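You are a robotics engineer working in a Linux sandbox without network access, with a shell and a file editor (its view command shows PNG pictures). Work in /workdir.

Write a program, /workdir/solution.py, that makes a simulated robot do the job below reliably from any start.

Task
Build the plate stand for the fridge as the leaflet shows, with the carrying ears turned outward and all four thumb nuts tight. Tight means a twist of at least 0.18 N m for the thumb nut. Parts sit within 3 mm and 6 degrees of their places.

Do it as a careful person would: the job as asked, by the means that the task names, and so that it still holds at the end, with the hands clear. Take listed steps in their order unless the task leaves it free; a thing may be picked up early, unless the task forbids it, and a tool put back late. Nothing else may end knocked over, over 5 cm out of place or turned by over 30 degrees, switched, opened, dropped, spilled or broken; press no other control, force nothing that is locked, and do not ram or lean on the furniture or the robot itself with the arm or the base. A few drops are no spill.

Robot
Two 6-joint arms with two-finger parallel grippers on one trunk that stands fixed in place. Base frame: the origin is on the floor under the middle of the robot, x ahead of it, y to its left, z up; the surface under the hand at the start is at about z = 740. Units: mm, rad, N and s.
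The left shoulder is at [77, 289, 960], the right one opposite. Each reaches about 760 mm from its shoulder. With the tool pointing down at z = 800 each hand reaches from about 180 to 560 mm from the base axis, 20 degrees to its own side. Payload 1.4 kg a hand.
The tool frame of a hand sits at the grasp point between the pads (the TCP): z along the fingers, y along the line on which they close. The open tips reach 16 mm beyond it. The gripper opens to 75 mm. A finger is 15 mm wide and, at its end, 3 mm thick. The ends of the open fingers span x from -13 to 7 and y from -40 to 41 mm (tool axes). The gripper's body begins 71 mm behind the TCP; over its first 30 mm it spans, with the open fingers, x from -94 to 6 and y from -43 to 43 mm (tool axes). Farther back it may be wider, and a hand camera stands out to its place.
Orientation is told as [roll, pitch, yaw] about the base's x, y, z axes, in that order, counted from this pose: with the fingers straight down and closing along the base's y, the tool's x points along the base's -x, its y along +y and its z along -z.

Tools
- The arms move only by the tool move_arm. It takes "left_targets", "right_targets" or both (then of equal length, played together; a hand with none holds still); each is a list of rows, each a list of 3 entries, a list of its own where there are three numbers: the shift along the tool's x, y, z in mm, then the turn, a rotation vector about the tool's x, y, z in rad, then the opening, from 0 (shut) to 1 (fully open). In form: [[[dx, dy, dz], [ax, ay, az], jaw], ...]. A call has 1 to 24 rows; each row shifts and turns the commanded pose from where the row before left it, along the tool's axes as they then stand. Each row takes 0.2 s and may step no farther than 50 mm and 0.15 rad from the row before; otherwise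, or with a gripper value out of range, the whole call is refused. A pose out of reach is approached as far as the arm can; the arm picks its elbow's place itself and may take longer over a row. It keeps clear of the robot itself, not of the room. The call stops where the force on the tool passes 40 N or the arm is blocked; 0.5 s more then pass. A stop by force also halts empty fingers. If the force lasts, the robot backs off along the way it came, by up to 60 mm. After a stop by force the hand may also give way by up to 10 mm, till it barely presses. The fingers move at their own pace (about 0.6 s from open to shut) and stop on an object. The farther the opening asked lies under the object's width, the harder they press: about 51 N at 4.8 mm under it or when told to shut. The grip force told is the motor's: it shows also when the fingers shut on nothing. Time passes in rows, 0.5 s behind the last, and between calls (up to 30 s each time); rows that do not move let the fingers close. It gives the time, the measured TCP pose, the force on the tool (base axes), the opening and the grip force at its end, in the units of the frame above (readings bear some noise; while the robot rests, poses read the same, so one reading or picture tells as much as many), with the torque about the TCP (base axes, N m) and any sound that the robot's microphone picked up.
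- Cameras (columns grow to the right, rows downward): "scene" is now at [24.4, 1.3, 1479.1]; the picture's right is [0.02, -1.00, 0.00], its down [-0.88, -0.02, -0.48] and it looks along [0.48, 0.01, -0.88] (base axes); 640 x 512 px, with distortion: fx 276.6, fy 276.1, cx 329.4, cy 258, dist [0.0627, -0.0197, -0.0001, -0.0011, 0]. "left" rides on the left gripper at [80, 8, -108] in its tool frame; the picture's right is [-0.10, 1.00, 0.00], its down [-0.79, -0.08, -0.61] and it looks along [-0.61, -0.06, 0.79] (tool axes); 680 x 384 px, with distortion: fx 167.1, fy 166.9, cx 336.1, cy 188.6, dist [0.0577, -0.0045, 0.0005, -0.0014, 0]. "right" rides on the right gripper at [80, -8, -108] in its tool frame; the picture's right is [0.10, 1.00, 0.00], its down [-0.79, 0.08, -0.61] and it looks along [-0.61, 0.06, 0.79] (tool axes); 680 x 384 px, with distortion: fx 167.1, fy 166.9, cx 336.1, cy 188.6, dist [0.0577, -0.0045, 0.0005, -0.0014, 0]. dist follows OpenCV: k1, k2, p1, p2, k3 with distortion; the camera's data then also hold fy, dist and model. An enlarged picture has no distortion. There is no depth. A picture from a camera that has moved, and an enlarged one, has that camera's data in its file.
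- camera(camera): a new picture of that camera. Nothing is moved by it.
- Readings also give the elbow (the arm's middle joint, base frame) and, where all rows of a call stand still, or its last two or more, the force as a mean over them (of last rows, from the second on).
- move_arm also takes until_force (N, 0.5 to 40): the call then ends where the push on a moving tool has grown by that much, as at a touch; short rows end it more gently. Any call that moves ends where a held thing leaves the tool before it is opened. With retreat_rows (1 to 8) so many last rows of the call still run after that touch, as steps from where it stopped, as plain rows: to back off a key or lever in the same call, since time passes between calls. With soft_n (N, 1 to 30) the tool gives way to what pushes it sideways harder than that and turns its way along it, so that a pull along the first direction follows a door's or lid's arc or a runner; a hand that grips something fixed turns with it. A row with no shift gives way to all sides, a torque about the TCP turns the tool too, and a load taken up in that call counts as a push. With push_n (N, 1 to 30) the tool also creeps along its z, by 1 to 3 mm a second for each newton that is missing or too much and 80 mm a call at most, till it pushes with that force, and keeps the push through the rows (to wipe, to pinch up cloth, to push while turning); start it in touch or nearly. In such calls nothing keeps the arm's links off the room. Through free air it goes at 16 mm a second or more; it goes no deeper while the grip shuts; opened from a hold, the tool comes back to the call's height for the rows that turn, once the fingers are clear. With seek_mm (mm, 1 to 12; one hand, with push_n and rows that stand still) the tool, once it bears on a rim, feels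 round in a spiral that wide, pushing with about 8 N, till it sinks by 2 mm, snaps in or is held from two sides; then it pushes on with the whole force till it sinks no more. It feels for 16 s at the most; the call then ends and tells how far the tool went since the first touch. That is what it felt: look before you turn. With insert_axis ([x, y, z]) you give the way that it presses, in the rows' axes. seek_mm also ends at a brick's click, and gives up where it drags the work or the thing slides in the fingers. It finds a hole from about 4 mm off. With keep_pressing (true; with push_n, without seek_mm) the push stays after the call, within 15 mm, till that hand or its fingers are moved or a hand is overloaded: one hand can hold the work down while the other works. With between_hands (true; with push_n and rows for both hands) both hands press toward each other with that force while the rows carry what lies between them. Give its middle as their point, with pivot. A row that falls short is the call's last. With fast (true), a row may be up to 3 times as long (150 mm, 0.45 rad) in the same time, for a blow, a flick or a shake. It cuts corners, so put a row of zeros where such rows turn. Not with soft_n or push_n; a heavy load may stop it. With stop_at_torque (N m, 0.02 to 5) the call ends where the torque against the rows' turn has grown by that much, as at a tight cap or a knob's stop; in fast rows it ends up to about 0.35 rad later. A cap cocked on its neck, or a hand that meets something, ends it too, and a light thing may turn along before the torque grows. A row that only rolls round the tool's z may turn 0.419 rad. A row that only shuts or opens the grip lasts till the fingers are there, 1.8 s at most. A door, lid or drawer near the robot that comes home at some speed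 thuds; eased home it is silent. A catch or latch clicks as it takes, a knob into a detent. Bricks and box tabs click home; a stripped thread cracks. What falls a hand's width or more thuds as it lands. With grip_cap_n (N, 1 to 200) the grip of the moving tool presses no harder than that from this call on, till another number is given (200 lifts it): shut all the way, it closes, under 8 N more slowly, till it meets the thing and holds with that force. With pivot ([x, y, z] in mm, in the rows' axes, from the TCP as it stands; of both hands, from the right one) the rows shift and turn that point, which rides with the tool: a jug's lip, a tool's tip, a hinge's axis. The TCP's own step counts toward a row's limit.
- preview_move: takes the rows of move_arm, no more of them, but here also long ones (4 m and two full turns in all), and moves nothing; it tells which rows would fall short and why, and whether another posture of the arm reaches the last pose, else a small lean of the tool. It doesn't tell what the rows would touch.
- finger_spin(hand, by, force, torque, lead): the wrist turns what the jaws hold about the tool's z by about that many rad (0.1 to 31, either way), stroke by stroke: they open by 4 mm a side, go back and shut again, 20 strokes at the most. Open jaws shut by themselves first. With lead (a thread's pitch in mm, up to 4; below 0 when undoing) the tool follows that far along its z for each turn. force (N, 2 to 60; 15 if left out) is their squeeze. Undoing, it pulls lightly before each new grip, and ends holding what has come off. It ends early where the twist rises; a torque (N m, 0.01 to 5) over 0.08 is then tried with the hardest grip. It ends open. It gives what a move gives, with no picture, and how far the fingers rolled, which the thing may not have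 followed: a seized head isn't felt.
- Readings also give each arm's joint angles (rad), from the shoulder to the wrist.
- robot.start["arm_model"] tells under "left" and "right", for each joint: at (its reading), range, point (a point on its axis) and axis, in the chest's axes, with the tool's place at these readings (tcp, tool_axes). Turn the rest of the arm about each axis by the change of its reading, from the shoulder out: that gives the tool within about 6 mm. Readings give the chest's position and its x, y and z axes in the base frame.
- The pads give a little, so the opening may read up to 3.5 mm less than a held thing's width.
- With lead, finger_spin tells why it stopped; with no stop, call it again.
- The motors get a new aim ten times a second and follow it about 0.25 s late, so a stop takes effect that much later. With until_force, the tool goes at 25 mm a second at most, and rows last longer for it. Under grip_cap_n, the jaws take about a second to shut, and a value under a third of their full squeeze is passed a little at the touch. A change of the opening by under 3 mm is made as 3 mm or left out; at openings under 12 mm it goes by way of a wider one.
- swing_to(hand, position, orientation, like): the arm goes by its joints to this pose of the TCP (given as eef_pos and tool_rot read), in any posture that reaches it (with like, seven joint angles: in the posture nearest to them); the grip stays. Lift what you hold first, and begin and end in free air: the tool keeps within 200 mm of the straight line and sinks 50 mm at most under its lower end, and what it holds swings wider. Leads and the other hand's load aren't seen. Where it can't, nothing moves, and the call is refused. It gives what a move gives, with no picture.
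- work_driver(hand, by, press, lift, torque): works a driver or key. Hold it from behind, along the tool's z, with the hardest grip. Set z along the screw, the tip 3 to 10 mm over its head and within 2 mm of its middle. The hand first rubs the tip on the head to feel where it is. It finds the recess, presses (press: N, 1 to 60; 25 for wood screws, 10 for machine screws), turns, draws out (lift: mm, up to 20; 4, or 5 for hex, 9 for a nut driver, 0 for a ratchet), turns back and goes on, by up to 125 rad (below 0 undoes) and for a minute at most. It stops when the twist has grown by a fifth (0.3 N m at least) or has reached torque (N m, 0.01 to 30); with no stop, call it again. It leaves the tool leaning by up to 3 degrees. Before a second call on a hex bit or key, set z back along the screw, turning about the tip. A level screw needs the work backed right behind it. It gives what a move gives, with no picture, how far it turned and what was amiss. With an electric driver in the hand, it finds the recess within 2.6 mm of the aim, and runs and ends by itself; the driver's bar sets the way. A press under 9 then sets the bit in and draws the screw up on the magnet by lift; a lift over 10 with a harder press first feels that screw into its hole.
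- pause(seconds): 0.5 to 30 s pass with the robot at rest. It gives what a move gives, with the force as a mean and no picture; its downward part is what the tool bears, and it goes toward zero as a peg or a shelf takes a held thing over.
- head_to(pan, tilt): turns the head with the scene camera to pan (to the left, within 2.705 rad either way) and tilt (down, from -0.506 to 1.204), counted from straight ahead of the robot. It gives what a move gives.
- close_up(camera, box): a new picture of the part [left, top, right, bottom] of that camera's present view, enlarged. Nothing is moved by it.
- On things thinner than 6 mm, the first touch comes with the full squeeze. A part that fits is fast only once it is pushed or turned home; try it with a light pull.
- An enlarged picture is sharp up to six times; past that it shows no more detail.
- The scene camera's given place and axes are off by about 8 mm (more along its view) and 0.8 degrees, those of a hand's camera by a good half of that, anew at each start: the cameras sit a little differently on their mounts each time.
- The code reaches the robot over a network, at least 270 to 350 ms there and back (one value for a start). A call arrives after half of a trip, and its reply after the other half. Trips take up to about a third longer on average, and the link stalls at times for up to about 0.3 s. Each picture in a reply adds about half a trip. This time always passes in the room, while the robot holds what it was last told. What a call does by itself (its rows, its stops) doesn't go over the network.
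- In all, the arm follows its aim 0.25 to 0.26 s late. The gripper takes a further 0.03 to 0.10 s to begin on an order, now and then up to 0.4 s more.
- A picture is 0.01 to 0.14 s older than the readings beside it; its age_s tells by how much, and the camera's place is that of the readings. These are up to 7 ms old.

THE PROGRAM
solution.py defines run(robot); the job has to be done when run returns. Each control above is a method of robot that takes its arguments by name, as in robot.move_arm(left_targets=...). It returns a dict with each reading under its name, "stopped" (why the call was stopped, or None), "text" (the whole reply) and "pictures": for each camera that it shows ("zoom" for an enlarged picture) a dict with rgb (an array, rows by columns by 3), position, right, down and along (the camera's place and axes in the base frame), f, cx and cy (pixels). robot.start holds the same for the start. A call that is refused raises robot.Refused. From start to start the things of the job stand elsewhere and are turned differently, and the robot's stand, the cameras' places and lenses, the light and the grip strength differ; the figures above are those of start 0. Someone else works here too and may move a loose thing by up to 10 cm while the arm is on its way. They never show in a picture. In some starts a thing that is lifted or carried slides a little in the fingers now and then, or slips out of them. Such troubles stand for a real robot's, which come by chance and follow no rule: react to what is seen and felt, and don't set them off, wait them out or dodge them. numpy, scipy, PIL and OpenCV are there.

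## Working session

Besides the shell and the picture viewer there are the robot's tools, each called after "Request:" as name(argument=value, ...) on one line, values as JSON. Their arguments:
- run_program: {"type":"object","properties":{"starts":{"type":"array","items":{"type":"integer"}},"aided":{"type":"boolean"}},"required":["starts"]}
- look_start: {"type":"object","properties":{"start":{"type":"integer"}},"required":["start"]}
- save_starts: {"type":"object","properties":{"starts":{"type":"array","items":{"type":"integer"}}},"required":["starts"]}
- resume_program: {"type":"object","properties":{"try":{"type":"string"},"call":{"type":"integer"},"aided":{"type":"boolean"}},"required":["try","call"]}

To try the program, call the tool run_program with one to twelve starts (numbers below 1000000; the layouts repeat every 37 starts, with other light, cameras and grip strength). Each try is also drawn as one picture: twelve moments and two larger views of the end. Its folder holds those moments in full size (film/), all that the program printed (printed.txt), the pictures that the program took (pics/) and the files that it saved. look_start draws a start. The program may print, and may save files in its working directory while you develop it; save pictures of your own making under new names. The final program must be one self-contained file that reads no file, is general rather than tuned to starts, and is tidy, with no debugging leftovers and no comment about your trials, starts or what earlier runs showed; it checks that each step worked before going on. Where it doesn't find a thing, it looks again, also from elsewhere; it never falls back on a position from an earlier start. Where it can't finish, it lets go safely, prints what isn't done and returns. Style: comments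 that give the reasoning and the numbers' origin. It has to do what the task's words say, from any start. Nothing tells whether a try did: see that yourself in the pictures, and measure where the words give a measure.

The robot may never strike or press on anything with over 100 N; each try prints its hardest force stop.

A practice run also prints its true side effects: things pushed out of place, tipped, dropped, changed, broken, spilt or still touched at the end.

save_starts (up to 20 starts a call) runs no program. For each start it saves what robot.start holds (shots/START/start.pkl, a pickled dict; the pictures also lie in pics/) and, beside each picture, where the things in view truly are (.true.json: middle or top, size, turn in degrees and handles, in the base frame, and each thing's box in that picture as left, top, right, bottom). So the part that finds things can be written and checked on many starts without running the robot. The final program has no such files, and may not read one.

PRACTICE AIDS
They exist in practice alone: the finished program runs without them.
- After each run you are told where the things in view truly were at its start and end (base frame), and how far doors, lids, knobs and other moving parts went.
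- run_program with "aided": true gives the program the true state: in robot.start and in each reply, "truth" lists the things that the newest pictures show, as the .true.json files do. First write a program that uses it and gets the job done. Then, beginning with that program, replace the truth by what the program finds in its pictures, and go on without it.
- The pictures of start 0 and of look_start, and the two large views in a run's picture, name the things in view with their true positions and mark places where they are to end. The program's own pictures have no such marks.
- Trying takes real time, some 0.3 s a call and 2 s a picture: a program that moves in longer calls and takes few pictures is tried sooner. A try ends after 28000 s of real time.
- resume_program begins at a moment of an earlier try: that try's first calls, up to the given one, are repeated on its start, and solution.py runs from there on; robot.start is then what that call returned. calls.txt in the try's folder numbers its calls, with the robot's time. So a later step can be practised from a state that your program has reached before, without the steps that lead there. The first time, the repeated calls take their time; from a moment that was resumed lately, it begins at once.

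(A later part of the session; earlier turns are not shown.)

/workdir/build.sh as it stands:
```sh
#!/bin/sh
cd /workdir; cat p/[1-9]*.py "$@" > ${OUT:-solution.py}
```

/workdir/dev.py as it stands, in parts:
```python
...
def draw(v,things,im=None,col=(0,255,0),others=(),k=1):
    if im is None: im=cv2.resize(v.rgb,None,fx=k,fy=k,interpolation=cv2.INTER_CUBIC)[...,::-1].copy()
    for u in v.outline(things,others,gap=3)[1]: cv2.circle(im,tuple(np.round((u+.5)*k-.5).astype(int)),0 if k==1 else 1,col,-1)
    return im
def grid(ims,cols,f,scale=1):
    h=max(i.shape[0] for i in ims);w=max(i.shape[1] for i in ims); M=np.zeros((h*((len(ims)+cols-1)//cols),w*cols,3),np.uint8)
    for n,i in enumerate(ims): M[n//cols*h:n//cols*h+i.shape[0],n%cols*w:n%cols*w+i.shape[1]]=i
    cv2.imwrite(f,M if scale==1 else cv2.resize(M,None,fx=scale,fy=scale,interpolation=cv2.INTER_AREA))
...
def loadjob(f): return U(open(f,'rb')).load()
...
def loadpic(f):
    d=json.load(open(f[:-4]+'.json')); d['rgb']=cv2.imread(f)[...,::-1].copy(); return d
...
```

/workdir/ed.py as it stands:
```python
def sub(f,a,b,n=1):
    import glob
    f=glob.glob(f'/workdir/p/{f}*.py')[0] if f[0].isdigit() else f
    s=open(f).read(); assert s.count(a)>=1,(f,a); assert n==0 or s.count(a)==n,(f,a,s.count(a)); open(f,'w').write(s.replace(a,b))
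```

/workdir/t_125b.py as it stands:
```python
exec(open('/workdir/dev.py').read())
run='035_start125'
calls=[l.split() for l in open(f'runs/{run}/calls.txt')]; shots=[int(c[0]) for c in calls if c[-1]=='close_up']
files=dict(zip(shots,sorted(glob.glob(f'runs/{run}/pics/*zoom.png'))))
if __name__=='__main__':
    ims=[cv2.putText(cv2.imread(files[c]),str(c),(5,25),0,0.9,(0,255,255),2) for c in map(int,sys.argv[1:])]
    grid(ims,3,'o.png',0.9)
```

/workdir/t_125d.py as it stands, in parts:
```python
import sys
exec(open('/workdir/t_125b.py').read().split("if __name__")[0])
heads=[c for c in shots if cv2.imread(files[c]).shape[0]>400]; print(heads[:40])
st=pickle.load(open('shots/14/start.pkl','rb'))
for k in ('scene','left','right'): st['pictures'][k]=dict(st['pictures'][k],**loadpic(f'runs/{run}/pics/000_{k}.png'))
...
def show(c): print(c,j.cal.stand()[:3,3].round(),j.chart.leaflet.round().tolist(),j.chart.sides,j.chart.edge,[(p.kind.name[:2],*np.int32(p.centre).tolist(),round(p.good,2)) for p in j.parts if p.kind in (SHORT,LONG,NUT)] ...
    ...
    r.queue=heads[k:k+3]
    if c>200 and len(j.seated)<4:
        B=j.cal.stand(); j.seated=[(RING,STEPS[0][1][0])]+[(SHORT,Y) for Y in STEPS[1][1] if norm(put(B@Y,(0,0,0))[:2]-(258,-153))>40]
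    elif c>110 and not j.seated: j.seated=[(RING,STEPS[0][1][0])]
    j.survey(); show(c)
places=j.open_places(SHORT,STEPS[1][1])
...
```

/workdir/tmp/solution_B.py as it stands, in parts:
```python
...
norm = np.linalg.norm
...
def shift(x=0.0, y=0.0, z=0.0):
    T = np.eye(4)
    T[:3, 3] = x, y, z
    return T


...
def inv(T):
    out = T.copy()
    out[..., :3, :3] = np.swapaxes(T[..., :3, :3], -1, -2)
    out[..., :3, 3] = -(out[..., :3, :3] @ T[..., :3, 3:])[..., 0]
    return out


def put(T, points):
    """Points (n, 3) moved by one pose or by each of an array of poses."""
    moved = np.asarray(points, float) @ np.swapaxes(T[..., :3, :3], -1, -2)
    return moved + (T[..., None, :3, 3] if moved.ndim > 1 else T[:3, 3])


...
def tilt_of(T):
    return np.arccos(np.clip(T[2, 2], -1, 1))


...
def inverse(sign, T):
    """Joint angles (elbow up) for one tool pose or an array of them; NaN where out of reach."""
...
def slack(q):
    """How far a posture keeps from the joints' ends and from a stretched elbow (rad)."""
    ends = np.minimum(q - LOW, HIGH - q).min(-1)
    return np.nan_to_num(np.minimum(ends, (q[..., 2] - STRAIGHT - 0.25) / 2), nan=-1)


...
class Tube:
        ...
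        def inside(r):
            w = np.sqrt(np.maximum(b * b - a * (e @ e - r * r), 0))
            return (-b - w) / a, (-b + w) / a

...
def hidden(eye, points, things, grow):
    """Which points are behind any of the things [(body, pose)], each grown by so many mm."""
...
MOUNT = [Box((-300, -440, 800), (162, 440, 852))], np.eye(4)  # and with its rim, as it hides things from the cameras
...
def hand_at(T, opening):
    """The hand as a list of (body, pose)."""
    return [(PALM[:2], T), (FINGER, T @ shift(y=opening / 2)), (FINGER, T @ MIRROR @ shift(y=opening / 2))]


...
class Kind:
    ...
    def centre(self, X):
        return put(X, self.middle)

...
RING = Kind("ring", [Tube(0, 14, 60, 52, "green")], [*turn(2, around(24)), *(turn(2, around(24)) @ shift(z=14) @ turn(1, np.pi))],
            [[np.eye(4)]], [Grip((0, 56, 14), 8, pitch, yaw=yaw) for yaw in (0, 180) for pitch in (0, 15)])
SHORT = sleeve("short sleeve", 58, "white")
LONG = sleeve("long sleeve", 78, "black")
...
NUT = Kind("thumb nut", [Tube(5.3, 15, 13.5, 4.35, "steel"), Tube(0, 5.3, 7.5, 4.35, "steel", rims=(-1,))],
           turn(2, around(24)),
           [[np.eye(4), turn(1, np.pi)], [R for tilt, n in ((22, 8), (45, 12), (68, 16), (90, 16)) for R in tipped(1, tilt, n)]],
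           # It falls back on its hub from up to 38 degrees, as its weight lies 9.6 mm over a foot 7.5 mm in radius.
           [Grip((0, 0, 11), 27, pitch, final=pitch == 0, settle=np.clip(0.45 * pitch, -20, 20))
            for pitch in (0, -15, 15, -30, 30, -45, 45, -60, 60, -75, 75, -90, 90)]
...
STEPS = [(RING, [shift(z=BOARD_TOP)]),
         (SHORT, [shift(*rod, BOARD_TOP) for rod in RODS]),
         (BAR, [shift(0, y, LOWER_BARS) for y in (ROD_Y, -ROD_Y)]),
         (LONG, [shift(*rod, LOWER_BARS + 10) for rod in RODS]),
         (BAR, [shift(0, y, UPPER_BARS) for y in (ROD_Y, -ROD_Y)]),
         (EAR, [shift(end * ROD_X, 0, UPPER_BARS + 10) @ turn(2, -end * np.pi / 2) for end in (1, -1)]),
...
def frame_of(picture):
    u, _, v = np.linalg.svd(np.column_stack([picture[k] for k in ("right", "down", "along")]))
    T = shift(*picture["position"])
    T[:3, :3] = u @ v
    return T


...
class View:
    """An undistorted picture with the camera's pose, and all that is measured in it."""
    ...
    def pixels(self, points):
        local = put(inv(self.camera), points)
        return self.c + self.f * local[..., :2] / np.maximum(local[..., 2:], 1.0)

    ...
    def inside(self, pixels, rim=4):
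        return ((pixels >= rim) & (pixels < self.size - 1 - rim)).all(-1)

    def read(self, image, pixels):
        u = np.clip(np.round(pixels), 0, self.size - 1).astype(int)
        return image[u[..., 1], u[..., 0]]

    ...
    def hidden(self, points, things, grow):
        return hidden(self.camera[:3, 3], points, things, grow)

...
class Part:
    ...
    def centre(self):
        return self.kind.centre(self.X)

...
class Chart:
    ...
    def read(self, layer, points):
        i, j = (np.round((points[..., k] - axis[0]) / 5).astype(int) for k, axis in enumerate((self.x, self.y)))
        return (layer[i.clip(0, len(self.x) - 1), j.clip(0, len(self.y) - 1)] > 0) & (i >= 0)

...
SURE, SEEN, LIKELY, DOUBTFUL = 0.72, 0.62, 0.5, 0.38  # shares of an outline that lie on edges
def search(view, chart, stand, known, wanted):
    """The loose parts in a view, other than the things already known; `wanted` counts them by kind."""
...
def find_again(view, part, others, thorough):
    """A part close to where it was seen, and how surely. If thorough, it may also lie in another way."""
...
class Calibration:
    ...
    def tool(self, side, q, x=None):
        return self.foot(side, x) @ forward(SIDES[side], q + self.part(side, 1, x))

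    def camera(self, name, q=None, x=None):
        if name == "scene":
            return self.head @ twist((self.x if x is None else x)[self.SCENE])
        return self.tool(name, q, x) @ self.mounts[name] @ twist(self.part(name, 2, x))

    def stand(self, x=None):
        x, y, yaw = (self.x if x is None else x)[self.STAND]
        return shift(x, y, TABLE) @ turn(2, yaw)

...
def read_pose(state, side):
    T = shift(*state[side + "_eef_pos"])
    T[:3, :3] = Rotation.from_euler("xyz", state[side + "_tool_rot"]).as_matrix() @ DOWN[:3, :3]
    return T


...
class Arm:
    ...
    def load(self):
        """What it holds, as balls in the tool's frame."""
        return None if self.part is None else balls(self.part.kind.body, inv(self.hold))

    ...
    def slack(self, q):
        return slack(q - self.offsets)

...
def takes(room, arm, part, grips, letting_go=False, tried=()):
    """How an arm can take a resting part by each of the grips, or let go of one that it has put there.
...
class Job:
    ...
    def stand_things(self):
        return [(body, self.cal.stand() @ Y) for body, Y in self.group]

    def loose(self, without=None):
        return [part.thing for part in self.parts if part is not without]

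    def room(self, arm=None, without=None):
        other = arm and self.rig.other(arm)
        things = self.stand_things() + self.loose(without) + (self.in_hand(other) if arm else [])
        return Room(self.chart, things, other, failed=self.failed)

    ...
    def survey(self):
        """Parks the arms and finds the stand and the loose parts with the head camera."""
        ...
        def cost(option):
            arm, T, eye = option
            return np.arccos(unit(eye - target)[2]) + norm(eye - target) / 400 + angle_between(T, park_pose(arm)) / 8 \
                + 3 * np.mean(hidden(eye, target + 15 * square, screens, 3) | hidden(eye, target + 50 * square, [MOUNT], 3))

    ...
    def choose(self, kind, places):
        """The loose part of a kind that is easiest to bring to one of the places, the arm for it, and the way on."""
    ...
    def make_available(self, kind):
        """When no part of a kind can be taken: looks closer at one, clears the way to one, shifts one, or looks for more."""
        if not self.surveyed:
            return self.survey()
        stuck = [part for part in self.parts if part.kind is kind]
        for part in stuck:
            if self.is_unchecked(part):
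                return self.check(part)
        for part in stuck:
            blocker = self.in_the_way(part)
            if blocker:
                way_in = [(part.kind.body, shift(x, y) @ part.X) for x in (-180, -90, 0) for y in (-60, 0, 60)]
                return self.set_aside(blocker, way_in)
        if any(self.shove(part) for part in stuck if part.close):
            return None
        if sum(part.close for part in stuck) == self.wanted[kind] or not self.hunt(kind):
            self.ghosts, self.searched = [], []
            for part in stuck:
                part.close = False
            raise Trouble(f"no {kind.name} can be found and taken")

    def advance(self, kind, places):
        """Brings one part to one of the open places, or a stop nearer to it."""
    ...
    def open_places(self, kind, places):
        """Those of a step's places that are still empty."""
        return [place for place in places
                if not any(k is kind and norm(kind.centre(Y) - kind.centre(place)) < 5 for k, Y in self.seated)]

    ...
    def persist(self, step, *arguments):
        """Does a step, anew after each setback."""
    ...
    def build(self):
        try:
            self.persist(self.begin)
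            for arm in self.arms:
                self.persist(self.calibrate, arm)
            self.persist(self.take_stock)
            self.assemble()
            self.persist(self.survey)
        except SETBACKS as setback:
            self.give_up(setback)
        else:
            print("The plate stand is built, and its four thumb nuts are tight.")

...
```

View /workdir/o.png

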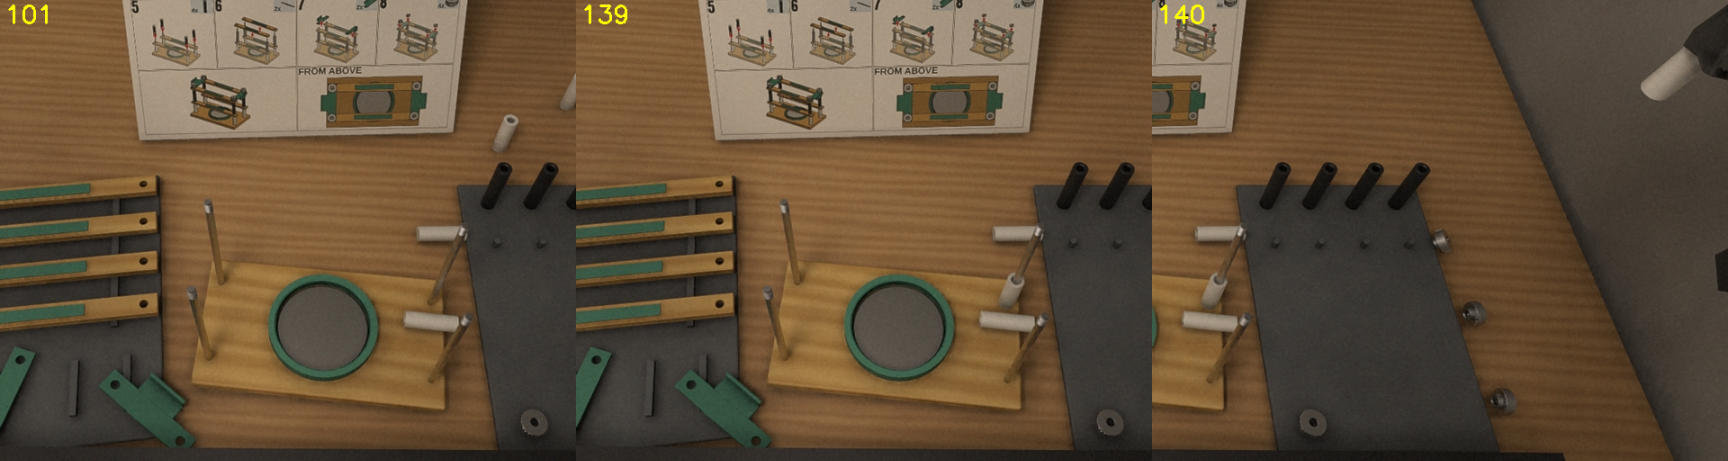

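```bash
cd /workdir && export OMP_NUM_THREADS=1 && python - <<'EOF'
s=open('t_125d.py').read()
a=s.index("    if c>200 and"); b=s.index("    j.survey(); show(c)")
s=s[:a]+'''    B=j.cal.stand() if j.chart else None
    def at(*xy): return [(SHORT,Y) for Y in STEPS[1][1] if norm(put(B@Y,(0,0,0))[:2]-xy)<40]
    def gone(*xy): j.parts=[p for p in j.parts if p.kind is not SHORT or norm(p.centre[:2]-xy)>30]
    if c==100: j.seated=[(RING,STEPS[0][1][0])]; j.parts=[p for p in j.parts if p.kind is not RING]; gone(440,-345)
    if c==138: j.seated+=at(347,-161); gone(580,-285); gone(653,-390); j.arms[1].part=Part(SHORT,np.eye(4))
    if c==206: j.seated+=at(370,77)+at(280,86); gone(319,-165); j.arms[1].part=None
'''+s[b:]
s+='''
part=[p for p in j.parts if p.kind is SHORT][0]
for a in j.arms: print(takes(j.room(without=part),a,part,SHORT.grips).cost.round(1))
print(part.X)
'''
open('t_125d.py','w').write(s)
EOF
python t_125d.py | tail -16 | cut -c1-600; python t_125b.py 134 135 142 150 155 174
```

```text
6 [412. -69. 740.] [[611.0, -240.0], [593.0, 200.0]] [-640.  560.] 110.0 [('sh', 652, -396, 769, 1.0), ('sh', 438, -349, 777, 0.98), ('sh', 579, -291, 769, 0.94), ('sh', 441, -195, 748, 0.81), ('lo', 485, -421, 786, 0.95), ('lo', 485, -259, 786, 0.92), ('lo', 485, -313, 786, 0.89), ('lo', 485, -367, 786, 0.82), ('th', 210, -261, 755, 0.84), ('th', 335, -474, 753, 0.77), ('th', 235, -475, 754, 0.63), ('th', 430, -463, 751, 0.58)]
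33 [412. -69. 740.] [[608.0, -240.0], [598.0, 200.0]] [-640.  560.] 110.0 [('sh', 438, -349, 777, 0.98), ('sh', 652, -396, 769, 0.98), ('sh', 580, -291, 769, 0.94), ('sh', 442, -195, 748, 0.77), ('lo', 485, -421, 786, 0.95), ('lo', 485, -259, 786, 0.92), ('lo', 485, -313, 786, 0.89), ('lo', 485, -367, 786, 0.82), ('th', 210, -261, 755, 0.86), ('th', 335, -474, 753, 0.71), ('th', 430, -463, 751, 0.61), ('th', 237, -476, 748, 0.5)]
53 [314. -46. 740.] [[608.0, -240.0], [598.0, 200.0]] [-640.  560.] 110.0 [('sh', 439, -349, 777, 0.98), ('sh', 653, -396, 769, 0.98), ('sh', 580, -291, 769, 0.93), ('sh', 442, -195, 749, 0.7), ('lo', 486, -259, 786, 0.92), ('lo', 486, -313, 786, 0.91), ('lo', 486, -421, 786, 0.88), ('lo', 486, -367, 786, 0.78), ('th', 210, -261, 755, 0.84), ('th', 430, -462, 751, 0.62), ('th', 337, -471, 748, 0.56), ('th', 238, -476, 748, 0.51)]
64 [314. -46. 740.] [[608.0, -240.0], [598.0, 200.0]] [-640.  560.] 110.0 [('sh', 439, -349, 777, 0.96), ('sh', 653, -396, 769, 0.96), ('sh', 580, -291, 769, 0.93), ('sh', 442, -195, 749, 0.8), ('lo', 486, -421, 786, 0.97), ('lo', 486, -313, 786, 0.91), ('lo', 486, -259, 786, 0.89), ('lo', 486, -367, 786, 0.86), ('th', 211, -261, 755, 0.84), ('th', 336, -474, 753, 0.66), ('th', 236, -470, 753, 0.64), ('th', 430, -462, 751, 0.57)]
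100 [314. -46. 740.] [[608.0, -240.0], [598.0, 200.0]] [-640.  560.] 110.0 [('sh', 652, -396, 769, 0.98), ('sh', 319, -165, 769, 0.95), ('sh', 580, -290, 769, 0.92), ('sh', 442, -195, 749, 0.68), ('lo', 486, -421, 786, 0.97), ('lo', 486, -259, 786, 0.89), ('lo', 486, -313, 786, 0.88), ('lo', 486, -367, 786, 0.86), ('th', 211, -261, 755, 0.85), ('th', 430, -462, 751, 0.64), ('th', 337, -471, 748, 0.58), ('th', 238, -476, 748, 0.52)]
138 [314. -46. 740.] [[608.0, -240.0], [598.0, 200.0]] [-640.  560.] 110.0 [('sh', 319, -165, 769, 0.98), ('sh', 441, -195, 749, 0.77), ('lo', 486, -421, 786, 0.92), ('lo', 485, -313, 786, 0.91), ('lo', 485, -259, 786, 0.89), ('lo', 485, -367, 786, 0.88), ('th', 210, -261, 755, 0.89), ('th', 429, -462, 751, 0.65), ('th', 339, -478, 750, 0.55), ('th', 238, -476, 747, 0.49)]
206 [314. -46. 740.] [[608.0, -240.0], [598.0, 200.0]] [-635.  560.] 110.0 [('sh', 441, -195, 749, 0.75), ('lo', 486, -313, 786, 0.92), ('lo', 485, -258, 786, 0.92), ('lo', 485, -367, 786, 0.89), ('lo', 485, -421, 786, 0.85), ('th', 210, -261, 755, 0.85), ('th', 335, -474, 753, 0.73), ('th', 429, -462, 751, 0.63), ('th', 237, -475, 748, 0.49)]
224 [314. -46. 740.] [[608.0, -240.0], [598.0, 200.0]] [-635.  560.] 110.0 [('sh', 441, -195, 749, 0.7), ('lo', 485, -420, 786, 0.95), ('lo', 485, -313, 786, 0.92), ('lo', 485, -258, 786, 0.89), ('lo', 485, -367, 786, 0.86), ('th', 210, -261, 755, 0.84), ('th', 429, -462, 751, 0.63), ('th', 337, -470, 748, 0.59), ('th', 456, 359, 760, 0.56)]
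230 [314. -46. 740.] [[608.0, -240.0], [598.0, 200.0]] [-635.  560.] 110.0 [('sh', 441, -195, 749, 0.73), ('lo', 485, -420, 786, 0.92), ('lo', 485, -313, 786, 0.89), ('lo', 485, -258, 786, 0.89), ('lo', 485, -366, 786, 0.86), ('th', 210, -260, 755, 0.84), ('th', 335, -473, 753, 0.74), ('th', 235, -474, 754, 0.61), ('th', 429, -462, 751, 0.61)]
(<__main__.Part object at 0x7fed1795cad0>, <__main__.Arm object at 0x7fed17d1bc50>, <__main__.Onward object at 0x7fed17a557f0>)
[inf inf inf inf inf inf inf inf inf inf inf inf inf inf inf inf inf inf inf inf inf inf inf 6.  2.1 inf]
[inf inf inf inf inf inf inf 2.1 2.8 4.  inf inf inf inf inf inf inf 2.3 3.3 4.5 8.1 3.1 3.1 inf 6.8 3.3]
[[   0.     -1.      0.    441.72]
 [  -0.03    0.      1.   -224.38]
 [  -1.     -0.     -0.03  750.4 ]
 [   0.      0.      0.      1.  ]]
```

View /workdir/o.png

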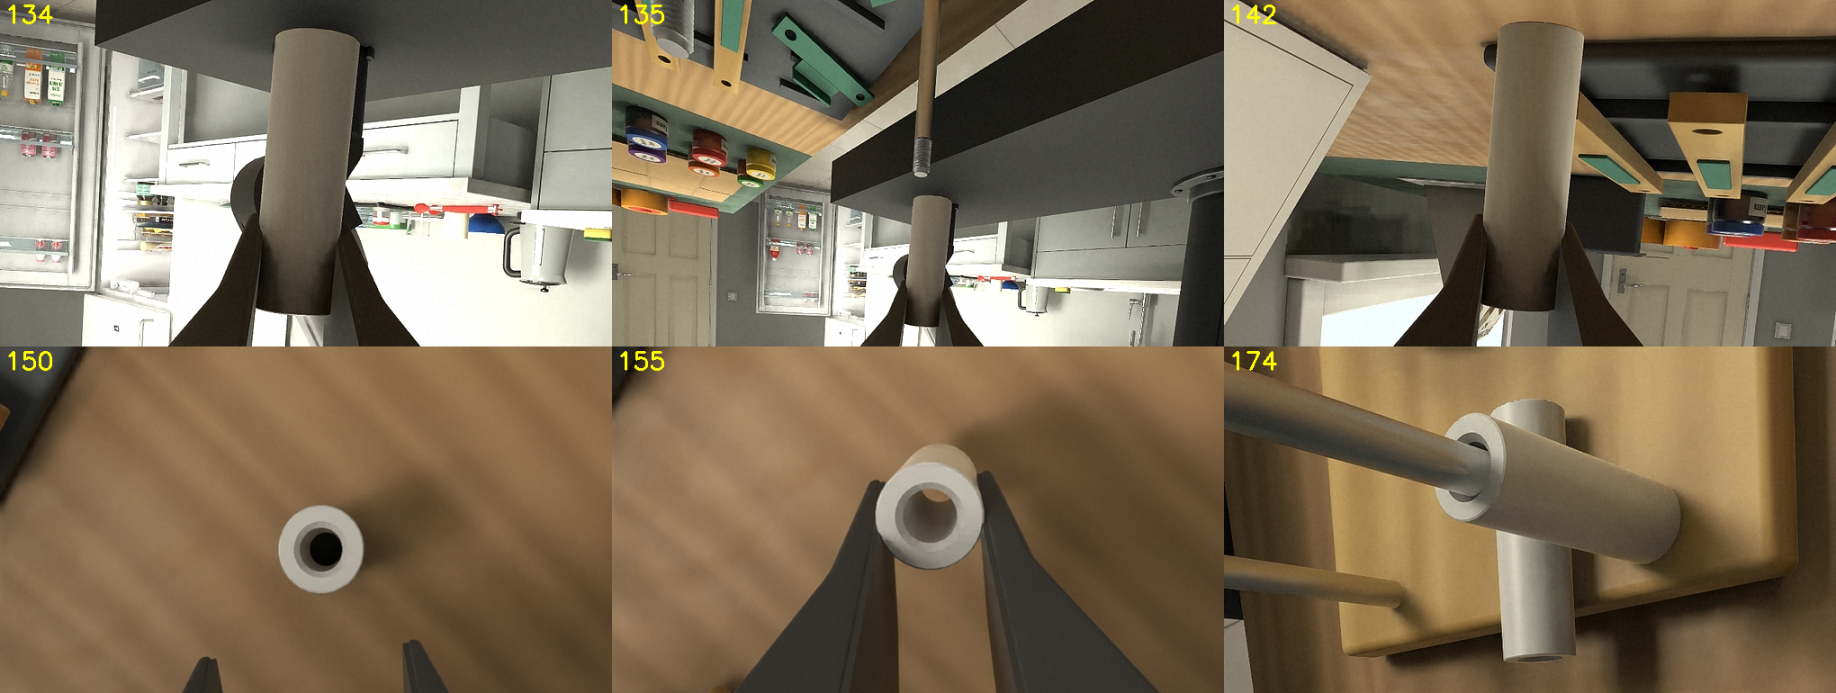

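```bash
cd /workdir && sed -n '90,200p' devrun.py | grep -n -E "Pickler|persistent|def run|dump|Job\(" | head; cat > devmini.py <<'EOF'


# ======================= diagnostic wrapper
import pickle
class _P(pickle.Pickler):
    def persistent_id(s, o):
        if o is _R[0]: return "robot"
        if isinstance(o, Kind): return o.name
        if isinstance(o, type) and o.__name__ in globals() and o is globals()[o.__name__] and o.__module__ == Job.__module__: return "class " + o.__name__
_R = [None]; _N = [0]
def _tell(job, what):
    _N[0] += 1
    print(_N[0], what, "t%.0f" % job.rig.state["time"], job.cal.stand()[:3, 3].round(), [(p.kind.name[:2], *map(int, p.centre), int(np.degrees(tilt_of(p.X))), round(p.good, 2), int(p.close)) for p in job.parts if p.kind in (SHORT, NUT) or norm(p.centre - (442, -187, 750)) < 80])
    try:
        with open(f"st{_N[0]}.pkl", "wb") as f: _P(f).dump(job)
    except Exception as e: print("nodump", e)
_ma, _sv = Job.make_available, Job.survey
def _ma2(s, kind):
    _tell(s, "make_available")
    try: return _ma(s, kind)
    except Trouble as t: _tell(s, "stuck"); raise RuntimeError("diagnosed")
def _sv2(s):
    _sv(s); _tell(s, "survey")
    if len(s.seated) >= 5: raise RuntimeError("not reproduced")
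Job.make_available, Job.survey = _ma2, _sv2
def run(robot):
    _R[0] = robot; Job(robot).build()
EOF
sed -n '/class .*Pickler/,/^def /p' devrun.py | head -20; ./build.sh devmini.py
```

```text
27:class P(pickle.Pickler):
28:    def persistent_id(s, o):
33:    log("STATE saved; cpu %.0f" % time.process_time()); P(open(f"st/{DEV['calls']}.pkl", "wb")).dump(s)
36:def run(robot):
42:                def persistent_load(s, i): return spy if i == "robot" else globals()[i[6:]] if i.startswith("class ") else KINDS[i]
45:            Job(spy).build()
class P(pickle.Pickler):
    def persistent_id(s, o):
        if isinstance(o, Kind): return o.name
        if isinstance(o, Spy): return "robot"
        if isinstance(o, type) and o.__name__ in globals() and o.__module__ == Job.__module__: return "class " + o.__name__
def save_state(s, *a, **k):
```

Request:
run_program(starts=[125], aided=true)

```text
start 125: the program crashed; ended at 565 s after 196 calls; force stops 0; side effects: none; picture: runs/036_start125/film.png
truly, at the start (base frame, mm): plate stand base middle [411.0, -60.0, 836.0], turned -157.0 degrees; plate ring middle [257.0, -352.0, 755.0], turned -90.0 degrees; plate bar middle [324.0, 281.0, 762.0], turned -83.0 degrees; plate bar middle [378.0, 287.0, 762.0], turned -83.0 degrees; plate bar middle [431.0, 293.0, 762.0], turned -83.0 degrees; plate bar middle [485.0, 300.0, 762.0], turned -83.0 degrees; carrying ear middle [235.0, 308.0, 764.0], turned 167.0 degrees; carrying ear middle [228.0, 139.0, 758.0], turned 53.0 degrees; short sleeve middle [581.0, -281.0, 769.0], turned -109.0 degrees; long sleeve middle [486.0, -250.0, 787.0], turned -90.0 degrees; short sleeve middle [442.0, -187.0, 748.0], turned -179.0 degrees; long sleeve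 middle [487.0, -304.0, 787.0], turned -90.0 degrees; short sleeve middle [440.0, -340.0, 777.0], turned 111.0 degrees; long sleeve middle [487.0, -358.0, 787.0], turned -90.0 degrees; short sleeve middle [654.0, -386.0, 769.0], turned 16.0 degrees; long sleeve middle [487.0, -412.0, 787.0], turned -90.0 degrees
truly, at the end (base frame, mm): plate stand base middle [309.0, -34.0, 836.0], turned -97.0 degrees; plate ring middle [310.0, -33.0, 765.0], turned 68.0 degrees; plate bar middle [324.0, 281.0, 762.0], turned -83.0 degrees; plate bar middle [378.0, 287.0, 762.0], turned -83.0 degrees; plate bar middle [431.0, 293.0, 762.0], turned -83.0 degrees; plate bar middle [485.0, 300.0, 762.0], turned -83.0 degrees; carrying ear middle [235.0, 308.0, 764.0], turned 167.0 degrees; carrying ear middle [228.0, 139.0, 758.0], turned 53.0 degrees; short sleeve middle [339.0, -158.0, 787.0], turned -88.0 degrees; long sleeve middle [486.0, -250.0, 787.0], turned -90.0 degrees; short sleeve middle [280.0, 91.0, 787.0], turned 150.0 degrees; long sleeve middle [487.0, -304.0, 787.0], turned -90.0 degrees; short sleeve middle [249.0, -147.0, 787.0], turned -74.0 degrees; long sleeve middle [487.0, -358.0, 787.0], turned -90.0 degrees; short sleeve middle [370.0, 80.0, 787.0], turned 28.0 degrees; long sleeve middle [487.0, -412.0, 787.0], turned -90.0 degrees
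1 survey t14 [412. -69. 740.] [('sh', 438, -349, 777, 1, 1.0, 0), ('sh', 652, -396, 769, 1, 1.0, 0), ('sh', 579, -291, 769, 1, 0.98, 0), ('sh', 442, -195, 749, 92, 0.69, 0), ('th', 210, -261, 755, 3, 0.77, 0), ('th', 337, -472, 750, 40, 0.75, 0), ('th', 235, -475, 754, 96, 0.6, 0), ('th', 430, -463, 751, 45, 0.59, 0)]
2 survey t102 [403. -62. 740.] [('sh', 430, -342, 777, 1, 1.0, 0), ('sh', 571, -283, 769, 1, 0.98, 0), ('sh', 644, -388, 769, 1, 0.95, 0), ('sh', 433, -188, 748, 91, 0.7, 0), ('th', 198, -254, 753, 8, 0.84, 1), ('th', 501, -311, 761, 91, 0.83, 1), ('th', 423, -170, 751, 50, 0.78, 1), ('th', 329, -465, 750, 41, 0.67, 0)]
3 survey t169 [302. -34. 740.] [('sh', 430, -341, 777, 1, 1.0, 0), ('sh', 571, -283, 769, 1, 1.0, 0), ('sh', 644, -388, 769, 1, 0.96, 0), ('sh', 433, -188, 749, 93, 0.77, 0), ('th', 198, -254, 753, 8, 0.84, 1), ('th', 501, -311, 761, 91, 0.83, 1), ('th', 423, -170, 751, 50, 0.78, 1), ('th', 328, -464, 750, 40, 0.73, 0)]
Setback: the ring isn't in the hand as it should be.
4 survey t204 [302. -34. 740.] [('sh', 430, -341, 777, 1, 1.0, 0), ('sh', 571, -283, 769, 1, 0.98, 0), ('sh', 644, -388, 769, 1, 0.98, 0), ('sh', 433, -188, 749, 92, 0.79, 0), ('th', 198, -254, 753, 8, 0.84, 1), ('th', 501, -311, 761, 91, 0.83, 1), ('th', 423, -170, 751, 50, 0.78, 1), ('th', 329, -465, 750, 38, 0.59, 0)]
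5 survey t563 [302. -35. 740.] [('th', 198, -254, 753, 8, 0.84, 1), ('th', 501, -311, 761, 91, 0.83, 1), ('th', 423, -170, 751, 50, 0.78, 1), ('th', 329, -465, 750, 41, 0.73, 0)]
Traceback (most recent call last):
  File "solution.py", line 2925, in run
    _R[0] = robot; Job(robot).build()
                   ~~~~~~~~~~~~~~~~^^
  File "solution.py", line 2879, in build
    self.assemble()
    ~~~~~~~~~~~~~^^
  File "solution.py", line 2864, in assemble
    self.persist(self.survey)
    ~~~~~~~~~~~~^^^^^^^^^^^^^
  File "solution.py", line 2855, in persist
    return step(*arguments)
  File "solution.py", line 2922, in _sv2
    if len(s.seated) >= 5: raise RuntimeError("not reproduced")
                           ^^^^^^^^^^^^^^^^^^^^^^^^^^^^^^^^^^^^
RuntimeError: not reproduced
```

```bash
cd /workdir && export OMP_NUM_THREADS=1 && cp tmp/solution_B.py solution.py && ls runs/036_start125 && cat > t_125e.py <<'EOF'
import sys
exec(open('/workdir/t_125b.py').read().split("if __name__")[0])
j=loadjob('runs/036_start125/st2.pkl'); j1=loadjob('runs/036_start125/st1.pkl')
def reading(pic):
    out=[]
    for a in j.arms:
        st=pickle.load(open('shots/14/start.pkl','rb'))
        T=frame_of(pic)@inv(inv(read_pose(st,a.side))@frame_of(st['pictures'][a.side])); q=inverse(a.sign,T)
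        if np.isfinite(q).all(): out.append((a,q,T))
    return out
if __name__=='__main__':
    ims=[]
    for c in [c for c in shots if 8<c<33][8:]:
        pic=loadpic(files[c])
        for a,q,T in reading(pic):
            if a.sign*T[1,3]<-130 or slack(q)<0: continue
            v=View(pic,j.cal.camera(a.side,q),j.rig.whites[a.side],hand_at(j.cal.tool(a.side,q),75))
            known=j.stand_things()+[p.thing for p in j1.parts if p.kind is not NUT]
            f=search(v,j.chart,j.cal.stand(),known,{NUT:4}); print(c,a.side,[(p.centre.round().tolist(),round(p.good,2)) for p in f])
            im=draw(v,known,col=(255,0,0)); im=draw(v,[p.thing for p in f if p.good>SEEN],im,(0,0,255)); ims.append(cv2.putText(im,f'{c}{a.side}',(5,25),0,0.9,(0,255,255),2))
    grid(ims,3,'o.png',0.9)
EOF
python t_125e.py
```

```text
calls.txt
film
film.png
pics
printed.txt
solution.py
st1.pkl
st2.pkl
st3.pkl
st4.pkl
st5.pkl
28 left []Traceback (most recent call last):
  File "/workdir/t_125e.py", line 20, in <module>
    im=draw(v,known,col=(255,0,0)); im=draw(v,[p.thing for p in f if p.good>SEEN],im,(0,0,255)); ims.append(cv2.putText(im,f'{c}{a.side}',(5,25),0,0.9,(0,255,255),2))
                                       ~~~~^^^^^^^^^^^^^^^^^^^^^^^^^^^^^^^^^^^^^^^^^^^^^^^^^^^^
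  File "<string>", line 7, in draw
  File "/workdir/p/30_vision.py", line 158, in outline
    P, T = np.vstack(points), np.vstack(tangents)
           ~~~~~~~~~^^^^^^^^
    return _nx.concatenate(arrs, 0, dtype=dtype, casting=casting)
           ~~~~~~~~~~~~~~~^^^^^^^^^^^^^^^^^^^^^^^^^^^^^^^^^^^^^^^
ValueError: need at least one array to concatenate
```

View /workdir/o.png

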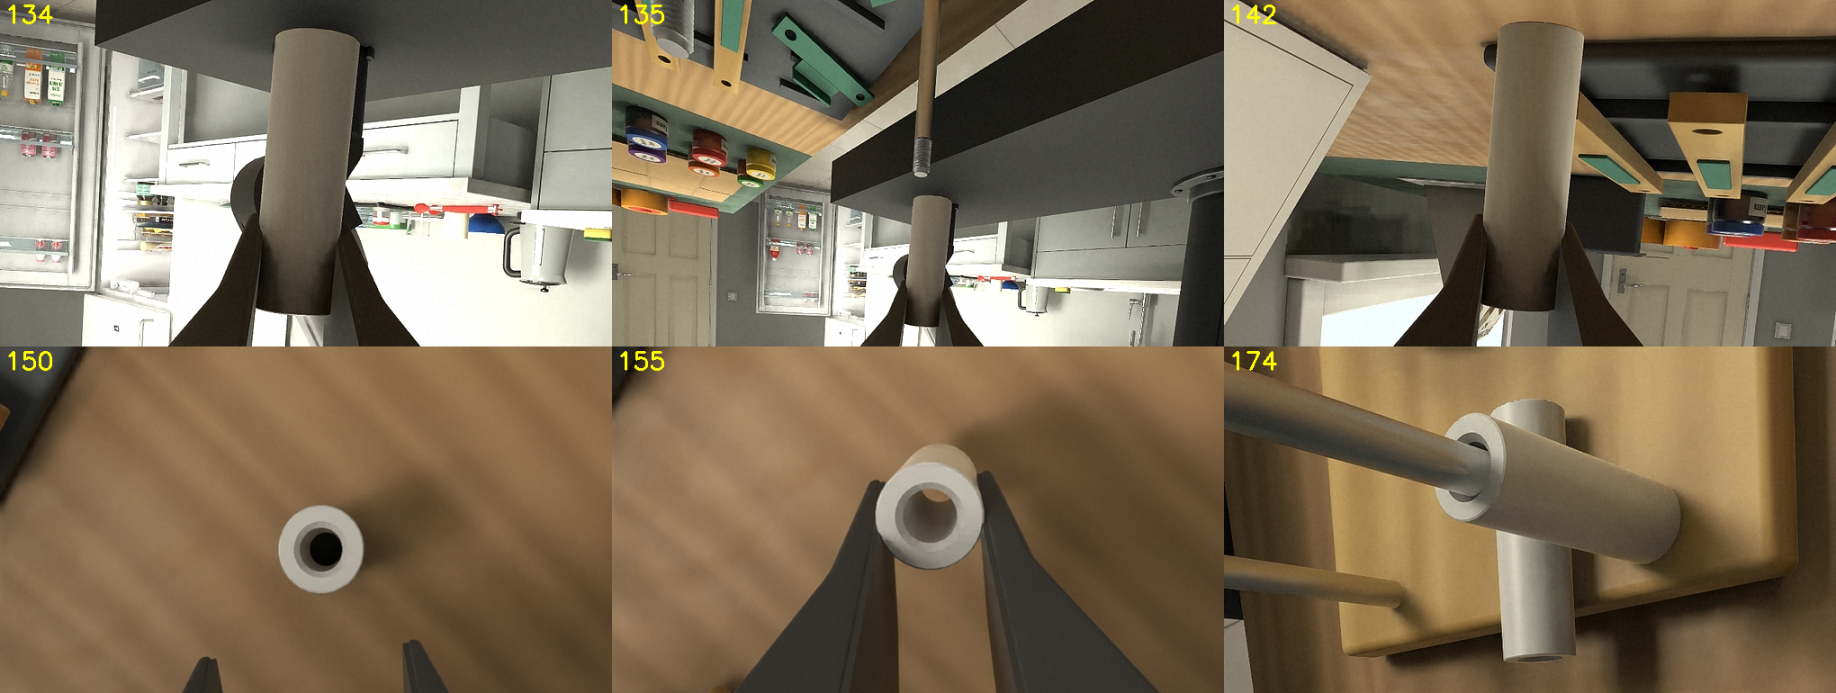

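```bash
cd /workdir && export OMP_NUM_THREADS=1 && sed -i 's/im=draw(v,\[p.thing for p in f if p.good>SEEN\],im,(0,0,255));/[draw(v,[p.thing],im,(0,0,255)) for p in f if p.good>SEEN];/' t_125e.py && python t_125e.py; sed -n 24,36p runs/035_start125/calls.txt | tr '\n' '|'; echo;  sed -n 24,46p runs/036_start125/calls.txt | tr '\n' '|'
```

```text
28 left []
31 right [([501.0, -310.0, 762.0], 0.89), ([198.0, -252.0, 756.0], 0.8), ([422.0, -335.0, 762.0], 0.69), ([421.0, -199.0, 753.0], 0.68)]
24 68.4 s move_arm|25 68.7 s close_up|26 74.6 s move_arm|27 78.5 s move_arm|28 78.8 s close_up|29 85.2 s move_arm|30 89.5 s move_arm|31 89.8 s close_up|32 96.0 s move_arm|33 96.3 s close_up|34 96.8 s close_up|35 97.2 s close_up|36 117.8 s move_arm|
24 73.1 s move_arm|25 73.4 s close_up|26 79.2 s move_arm|27 83.1 s move_arm|28 83.4 s close_up|29 89.8 s move_arm|30 94.2 s move_arm|31 94.6 s close_up|32 102.4 s move_arm|33 102.7 s close_up|34 103.2 s close_up|35 103.6 s close_up|36 128.5 s move_arm|37 128.8 s close_up|38 131.2 s move_arm|39 133.3 s move_arm|40 134.5 s move_arm|41 139.0 s move_arm|42 139.3 s close_up|43 142.0 s move_arm|44 144.0 s move_arm|45 145.2 s move_arm|46 150.9 s move_arm|
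```

View /workdir/o.png

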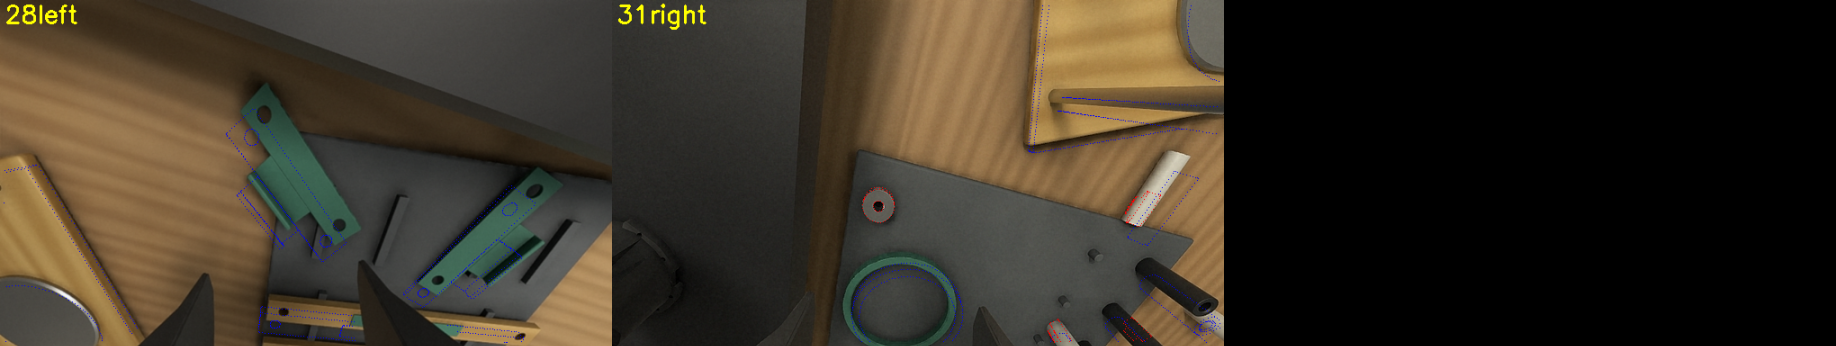

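```bash
cd /workdir && export OMP_NUM_THREADS=1 && grep -n "self.size" p/20_shapes.py | head -3; cat > t_125f.py <<'EOF'
exec(open('/workdir/t_125e.py').read().split("if __name__")[0])
pic=loadpic(files[31]); a,q,T=[r for r in reading(pic) if r[0].side=='right'][0]
v=View(pic,j.cal.camera(a.side,q),j.rig.whites[a.side],hand_at(j.cal.tool(a.side,q),75))
for name,parts in (('before calibration',j1.parts),('after',j.parts)):
    f=search(v,j.chart,j.cal.stand(),j.stand_things()+[p.thing for p in parts if p.kind is not NUT],{NUT:4})
    print(name,[(p.centre.round().tolist(),round(p.good,2)) for p in f if p.good>SEEN])
    if parts is j1.parts: ghost=min(f,key=lambda p:norm(p.centre-(425,-195,750)))
# the dead end, with the failed run's head pictures
J=loadjob('runs/036_start125/st4.pkl')
class Fake:
    class Refused(Exception): pass
    queue=[]
    def close_up(s,**k): s.queue=s.queue or [206,207,208]; return {'pictures':{'zoom':loadpic(files[s.queue.pop(0)])}}
J.rig.robot=Fake(); J.park=lambda a:None; B=J.cal.stand()
J.seated=[(RING,STEPS[0][1][0])]+[(SHORT,Y) for Y in STEPS[1][1] if norm(put(B@Y,(0,0,0))[:2]-(250,-150))>40]
J.parts=[p for p in J.parts if p.kind is not RING and (p.kind is not SHORT or p.centre[2]<755) and not (p.kind is NUT and norm(p.centre-ghost.centre)<40)]+[Part(NUT,ghost.X,0.7,close=True)]
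J.survey(); places=J.open_places(SHORT,STEPS[1][1])
def look(kind,t):
    for p in J.parts:
        if p.kind is kind: p.close=True
J.look_closer=look
for k in range(4):
    print([(p.kind.name[:2],p.centre.round().tolist()) for p in J.parts if p.kind in (SHORT,NUT)])
    c=J.choose(SHORT,places); print('choose',c and (c[0].centre.round(),c[1].side))
    if c: break
    try: J.make_available(SHORT)
    except Trouble as t: print('Trouble',t); J.survey()
EOF
echo OLD; python t_125f.py
python - <<'EOF'
exec(open('/workdir/ed.py').read())
sub('80','''            self.ghosts, self.searched = [], []
            for part in stuck:
                part.close = False
''','''            self.ghosts, self.searched = [], []
            for part in stuck:
                part.close = False
                # What seems to hem it in may be a false sighting; a real thing shows again in the next survey.
                self.parts = [p for p in self.parts if p.kind is kind or norm(p.centre - part.centre) > kind.size + 30]
''')
sub('80','''                self.persist(self.calibrate, arm)
            self.persist(self.take_stock)
''','''                self.persist(self.calibrate, arm)
            # Calibrating moves the head camera's sightings by a centimetre or so; only new ones match a hand's pictures.
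            self.persist(self.survey)
            self.persist(self.take_stock)
''')
EOF
echo NEW; python t_125f.py
```

```text
189:        self.size = norm(self.corners - self.middle, axis=1).max()
OLD
NEW
Traceback (most recent call last):
  File "/workdir/t_125f.py", line 1, in <module>
    exec(open('/workdir/t_125e.py').read().split("if __name__")[0])
    ~~~~^^^^^^^^^^^^^^^^^^^^^^^^^^^^^^^^^^^^^^^^^^^^^^^^^^^^^^^^^^^
  File "<string>", line 2
    exec(open('/workdir/t_125b.py').read().split("
                                                 ^
SyntaxError: unterminated string literal (detected at line 2)
Traceback (most recent call last):
  File "/workdir/t_125f.py", line 1, in <module>
    exec(open('/workdir/t_125e.py').read().split("if __name__")[0])
    ~~~~^^^^^^^^^^^^^^^^^^^^^^^^^^^^^^^^^^^^^^^^^^^^^^^^^^^^^^^^^^^
  File "<string>", line 2
    exec(open('/workdir/t_125b.py').read().split("
                                                 ^
SyntaxError: unterminated string literal (detected at line 2)
```

```bash
cd /workdir && export OMP_NUM_THREADS=1 && sed -i '1s/.*/exec(open("\/workdir\/t_125e.py").read().rsplit("if __name__",1)[0])/' t_125f.py && cp p/80_job.py tmp/80_new.py && cp p_bak11/80_job.py p/80_job.py && echo OLD && python t_125f.py; cp tmp/80_new.py p/80_job.py; echo NEW; python t_125f.py; diff -r p p_bak11
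```

```text
OLD
before calibration [([501.0, -310.0, 762.0], 0.89), ([198.0, -252.0, 756.0], 0.8), ([422.0, -335.0, 762.0], 0.69), ([421.0, -199.0, 753.0], 0.68)]
after [([198.0, -252.0, 756.0], 0.8), ([480.0, -246.0, 762.0], 0.76)]
[('sh', [434.0, -187.0, 750.0]), ('th', [198.0, -255.0, 753.0]), ('th', [501.0, -312.0, 762.0]), ('th', [421.0, -199.0, 753.0]), ('th', [329.0, -466.0, 753.0])]
choose (array([ 434., -187.,  750.]), 'right')
NEW
before calibration [([501.0, -310.0, 762.0], 0.89), ([198.0, -252.0, 756.0], 0.8), ([422.0, -335.0, 762.0], 0.69), ([421.0, -199.0, 753.0], 0.68)]
after [([198.0, -252.0, 756.0], 0.8), ([480.0, -246.0, 762.0], 0.76)]
[('sh', [434.0, -187.0, 750.0]), ('th', [198.0, -255.0, 753.0]), ('th', [501.0, -312.0, 762.0]), ('th', [421.0, -199.0, 753.0]), ('th', [329.0, -466.0, 753.0])]
choose (array([ 434., -187.,  750.]), 'right')
diff -r p/80_job.py p_bak11/80_job.py
563,564d562
<                 # What seems to hem it in may be a false sighting; a real thing shows again in the next survey.
<                 self.parts = [p for p in self.parts if p.kind is kind or norm(p.centre - part.centre) > kind.size + 30]
889,890d886
<             # Calibrating moves the head camera's sightings by a centimetre or so; only new ones match a hand's pictures.
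<             self.persist(self.survey)
```

```bash
cd /workdir && export OMP_NUM_THREADS=1 && python - <<'EOF'
s=open('t_125f.py').read()
s=s[:s.index("for k in range(4):")]+'''
base=[p for p in J.parts if not (p.kind is NUT and norm(p.centre-ghost.centre)<5)]
part=[p for p in base if p.kind is SHORT][0]; X0=part.X.copy()
pic=loadpic(files[210]); a,q,T=[r for r in reading(pic) if r[0].side=='left'][0]
v=View(pic,J.cal.camera(a.side,q),J.rig.whites[a.side],hand_at(J.cal.tool(a.side,q),75))
for dx,dy in ((0,0),(0,6),(0,12),(0,18),(0,29),(4,6),(4,12)):
    g=Part(NUT,shift(dx,dy)@ghost.X,0.7,close=True); J.parts=base+[g]; part.X=X0; part.close=False; J.surveyed=True; J.searched=[]
    corners,others=put(part.X,SHORT.corners),[MOUNT,*J.stand_things(),*J.loose(part)]
    vis=np.mean(v.inside(v.pixels(corners)) & ~v.hidden(corners,others+v.screens,3)); good=find_again(v,part,others,True)[1]
    c=J.choose(SHORT,places); out=f'{g.centre.round()} visible {vis:.2f} good {good:.2f} takeable {c is not None}'
    if c is None:
        part.close=True
        J.set_aside=lambda *a: print('set aside'); J.go=lambda *a:1/0
        try: J.make_available(SHORT)
        except ZeroDivisionError: out+=' shove'
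        except Trouble as t: J.survey(); out+=f' | Trouble -> takeable {J.choose(SHORT,places) is not None} {[p.centre.round().tolist() for p in J.parts if p.kind is NUT]} long {sum(p.kind is LONG for p in J.parts)}'
    print(out,flush=True)
'''
open('t_125g.py','w').write(s)
EOF
python t_125g.py
```

```text
before calibration [([501.0, -310.0, 762.0], 0.89), ([198.0, -252.0, 756.0], 0.8), ([422.0, -335.0, 762.0], 0.69), ([421.0, -199.0, 753.0], 0.68)]
after [([198.0, -252.0, 756.0], 0.8), ([480.0, -246.0, 762.0], 0.76)]
Traceback (most recent call last):
  File "/workdir/t_125g.py", line 25, in <module>
    pic=loadpic(files[210]); a,q,T=[r for r in reading(pic) if r[0].side=='left'][0]
                                   ~~~~~~~~~~~~~~~~~~~~~~~~~~~~~~~~~~~~~~~~~~~~~~^^^
IndexError: list index out of range
```

```bash
cd /workdir && export OMP_NUM_THREADS=1 && sed -i "s/a,q,T=\[r for r in reading(pic) if r\[0\].side=='left'\]\[0\]/a,q,T=reading(pic)[0]; print([(r[0].side,slack(r[1])) for r in reading(pic)])/" t_125g.py && python t_125g.py
```

```text
before calibration [([501.0, -310.0, 762.0], 0.89), ([198.0, -252.0, 756.0], 0.8), ([422.0, -335.0, 762.0], 0.69), ([421.0, -199.0, 753.0], 0.68)]
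after [([198.0, -252.0, 756.0], 0.8), ([480.0, -246.0, 762.0], 0.76)]
[('right', np.float64(0.468513826324506))]
[ 421. -199.  753.] visible 0.81 good 0.96 takeable True
[ 421. -193.  753.] visible 1.00 good 0.96 takeable True
[ 421. -187.  753.] visible 1.00 good 0.96 takeable True
[ 421. -181.  753.] visible 1.00 good 0.96 takeable True
[ 421. -170.  753.] visible 0.78 good 0.98 takeable True
[ 425. -193.  753.] visible 1.00 good 0.96 takeable True
[ 425. -187.  753.] visible 1.00 good 0.96 takeable True
```

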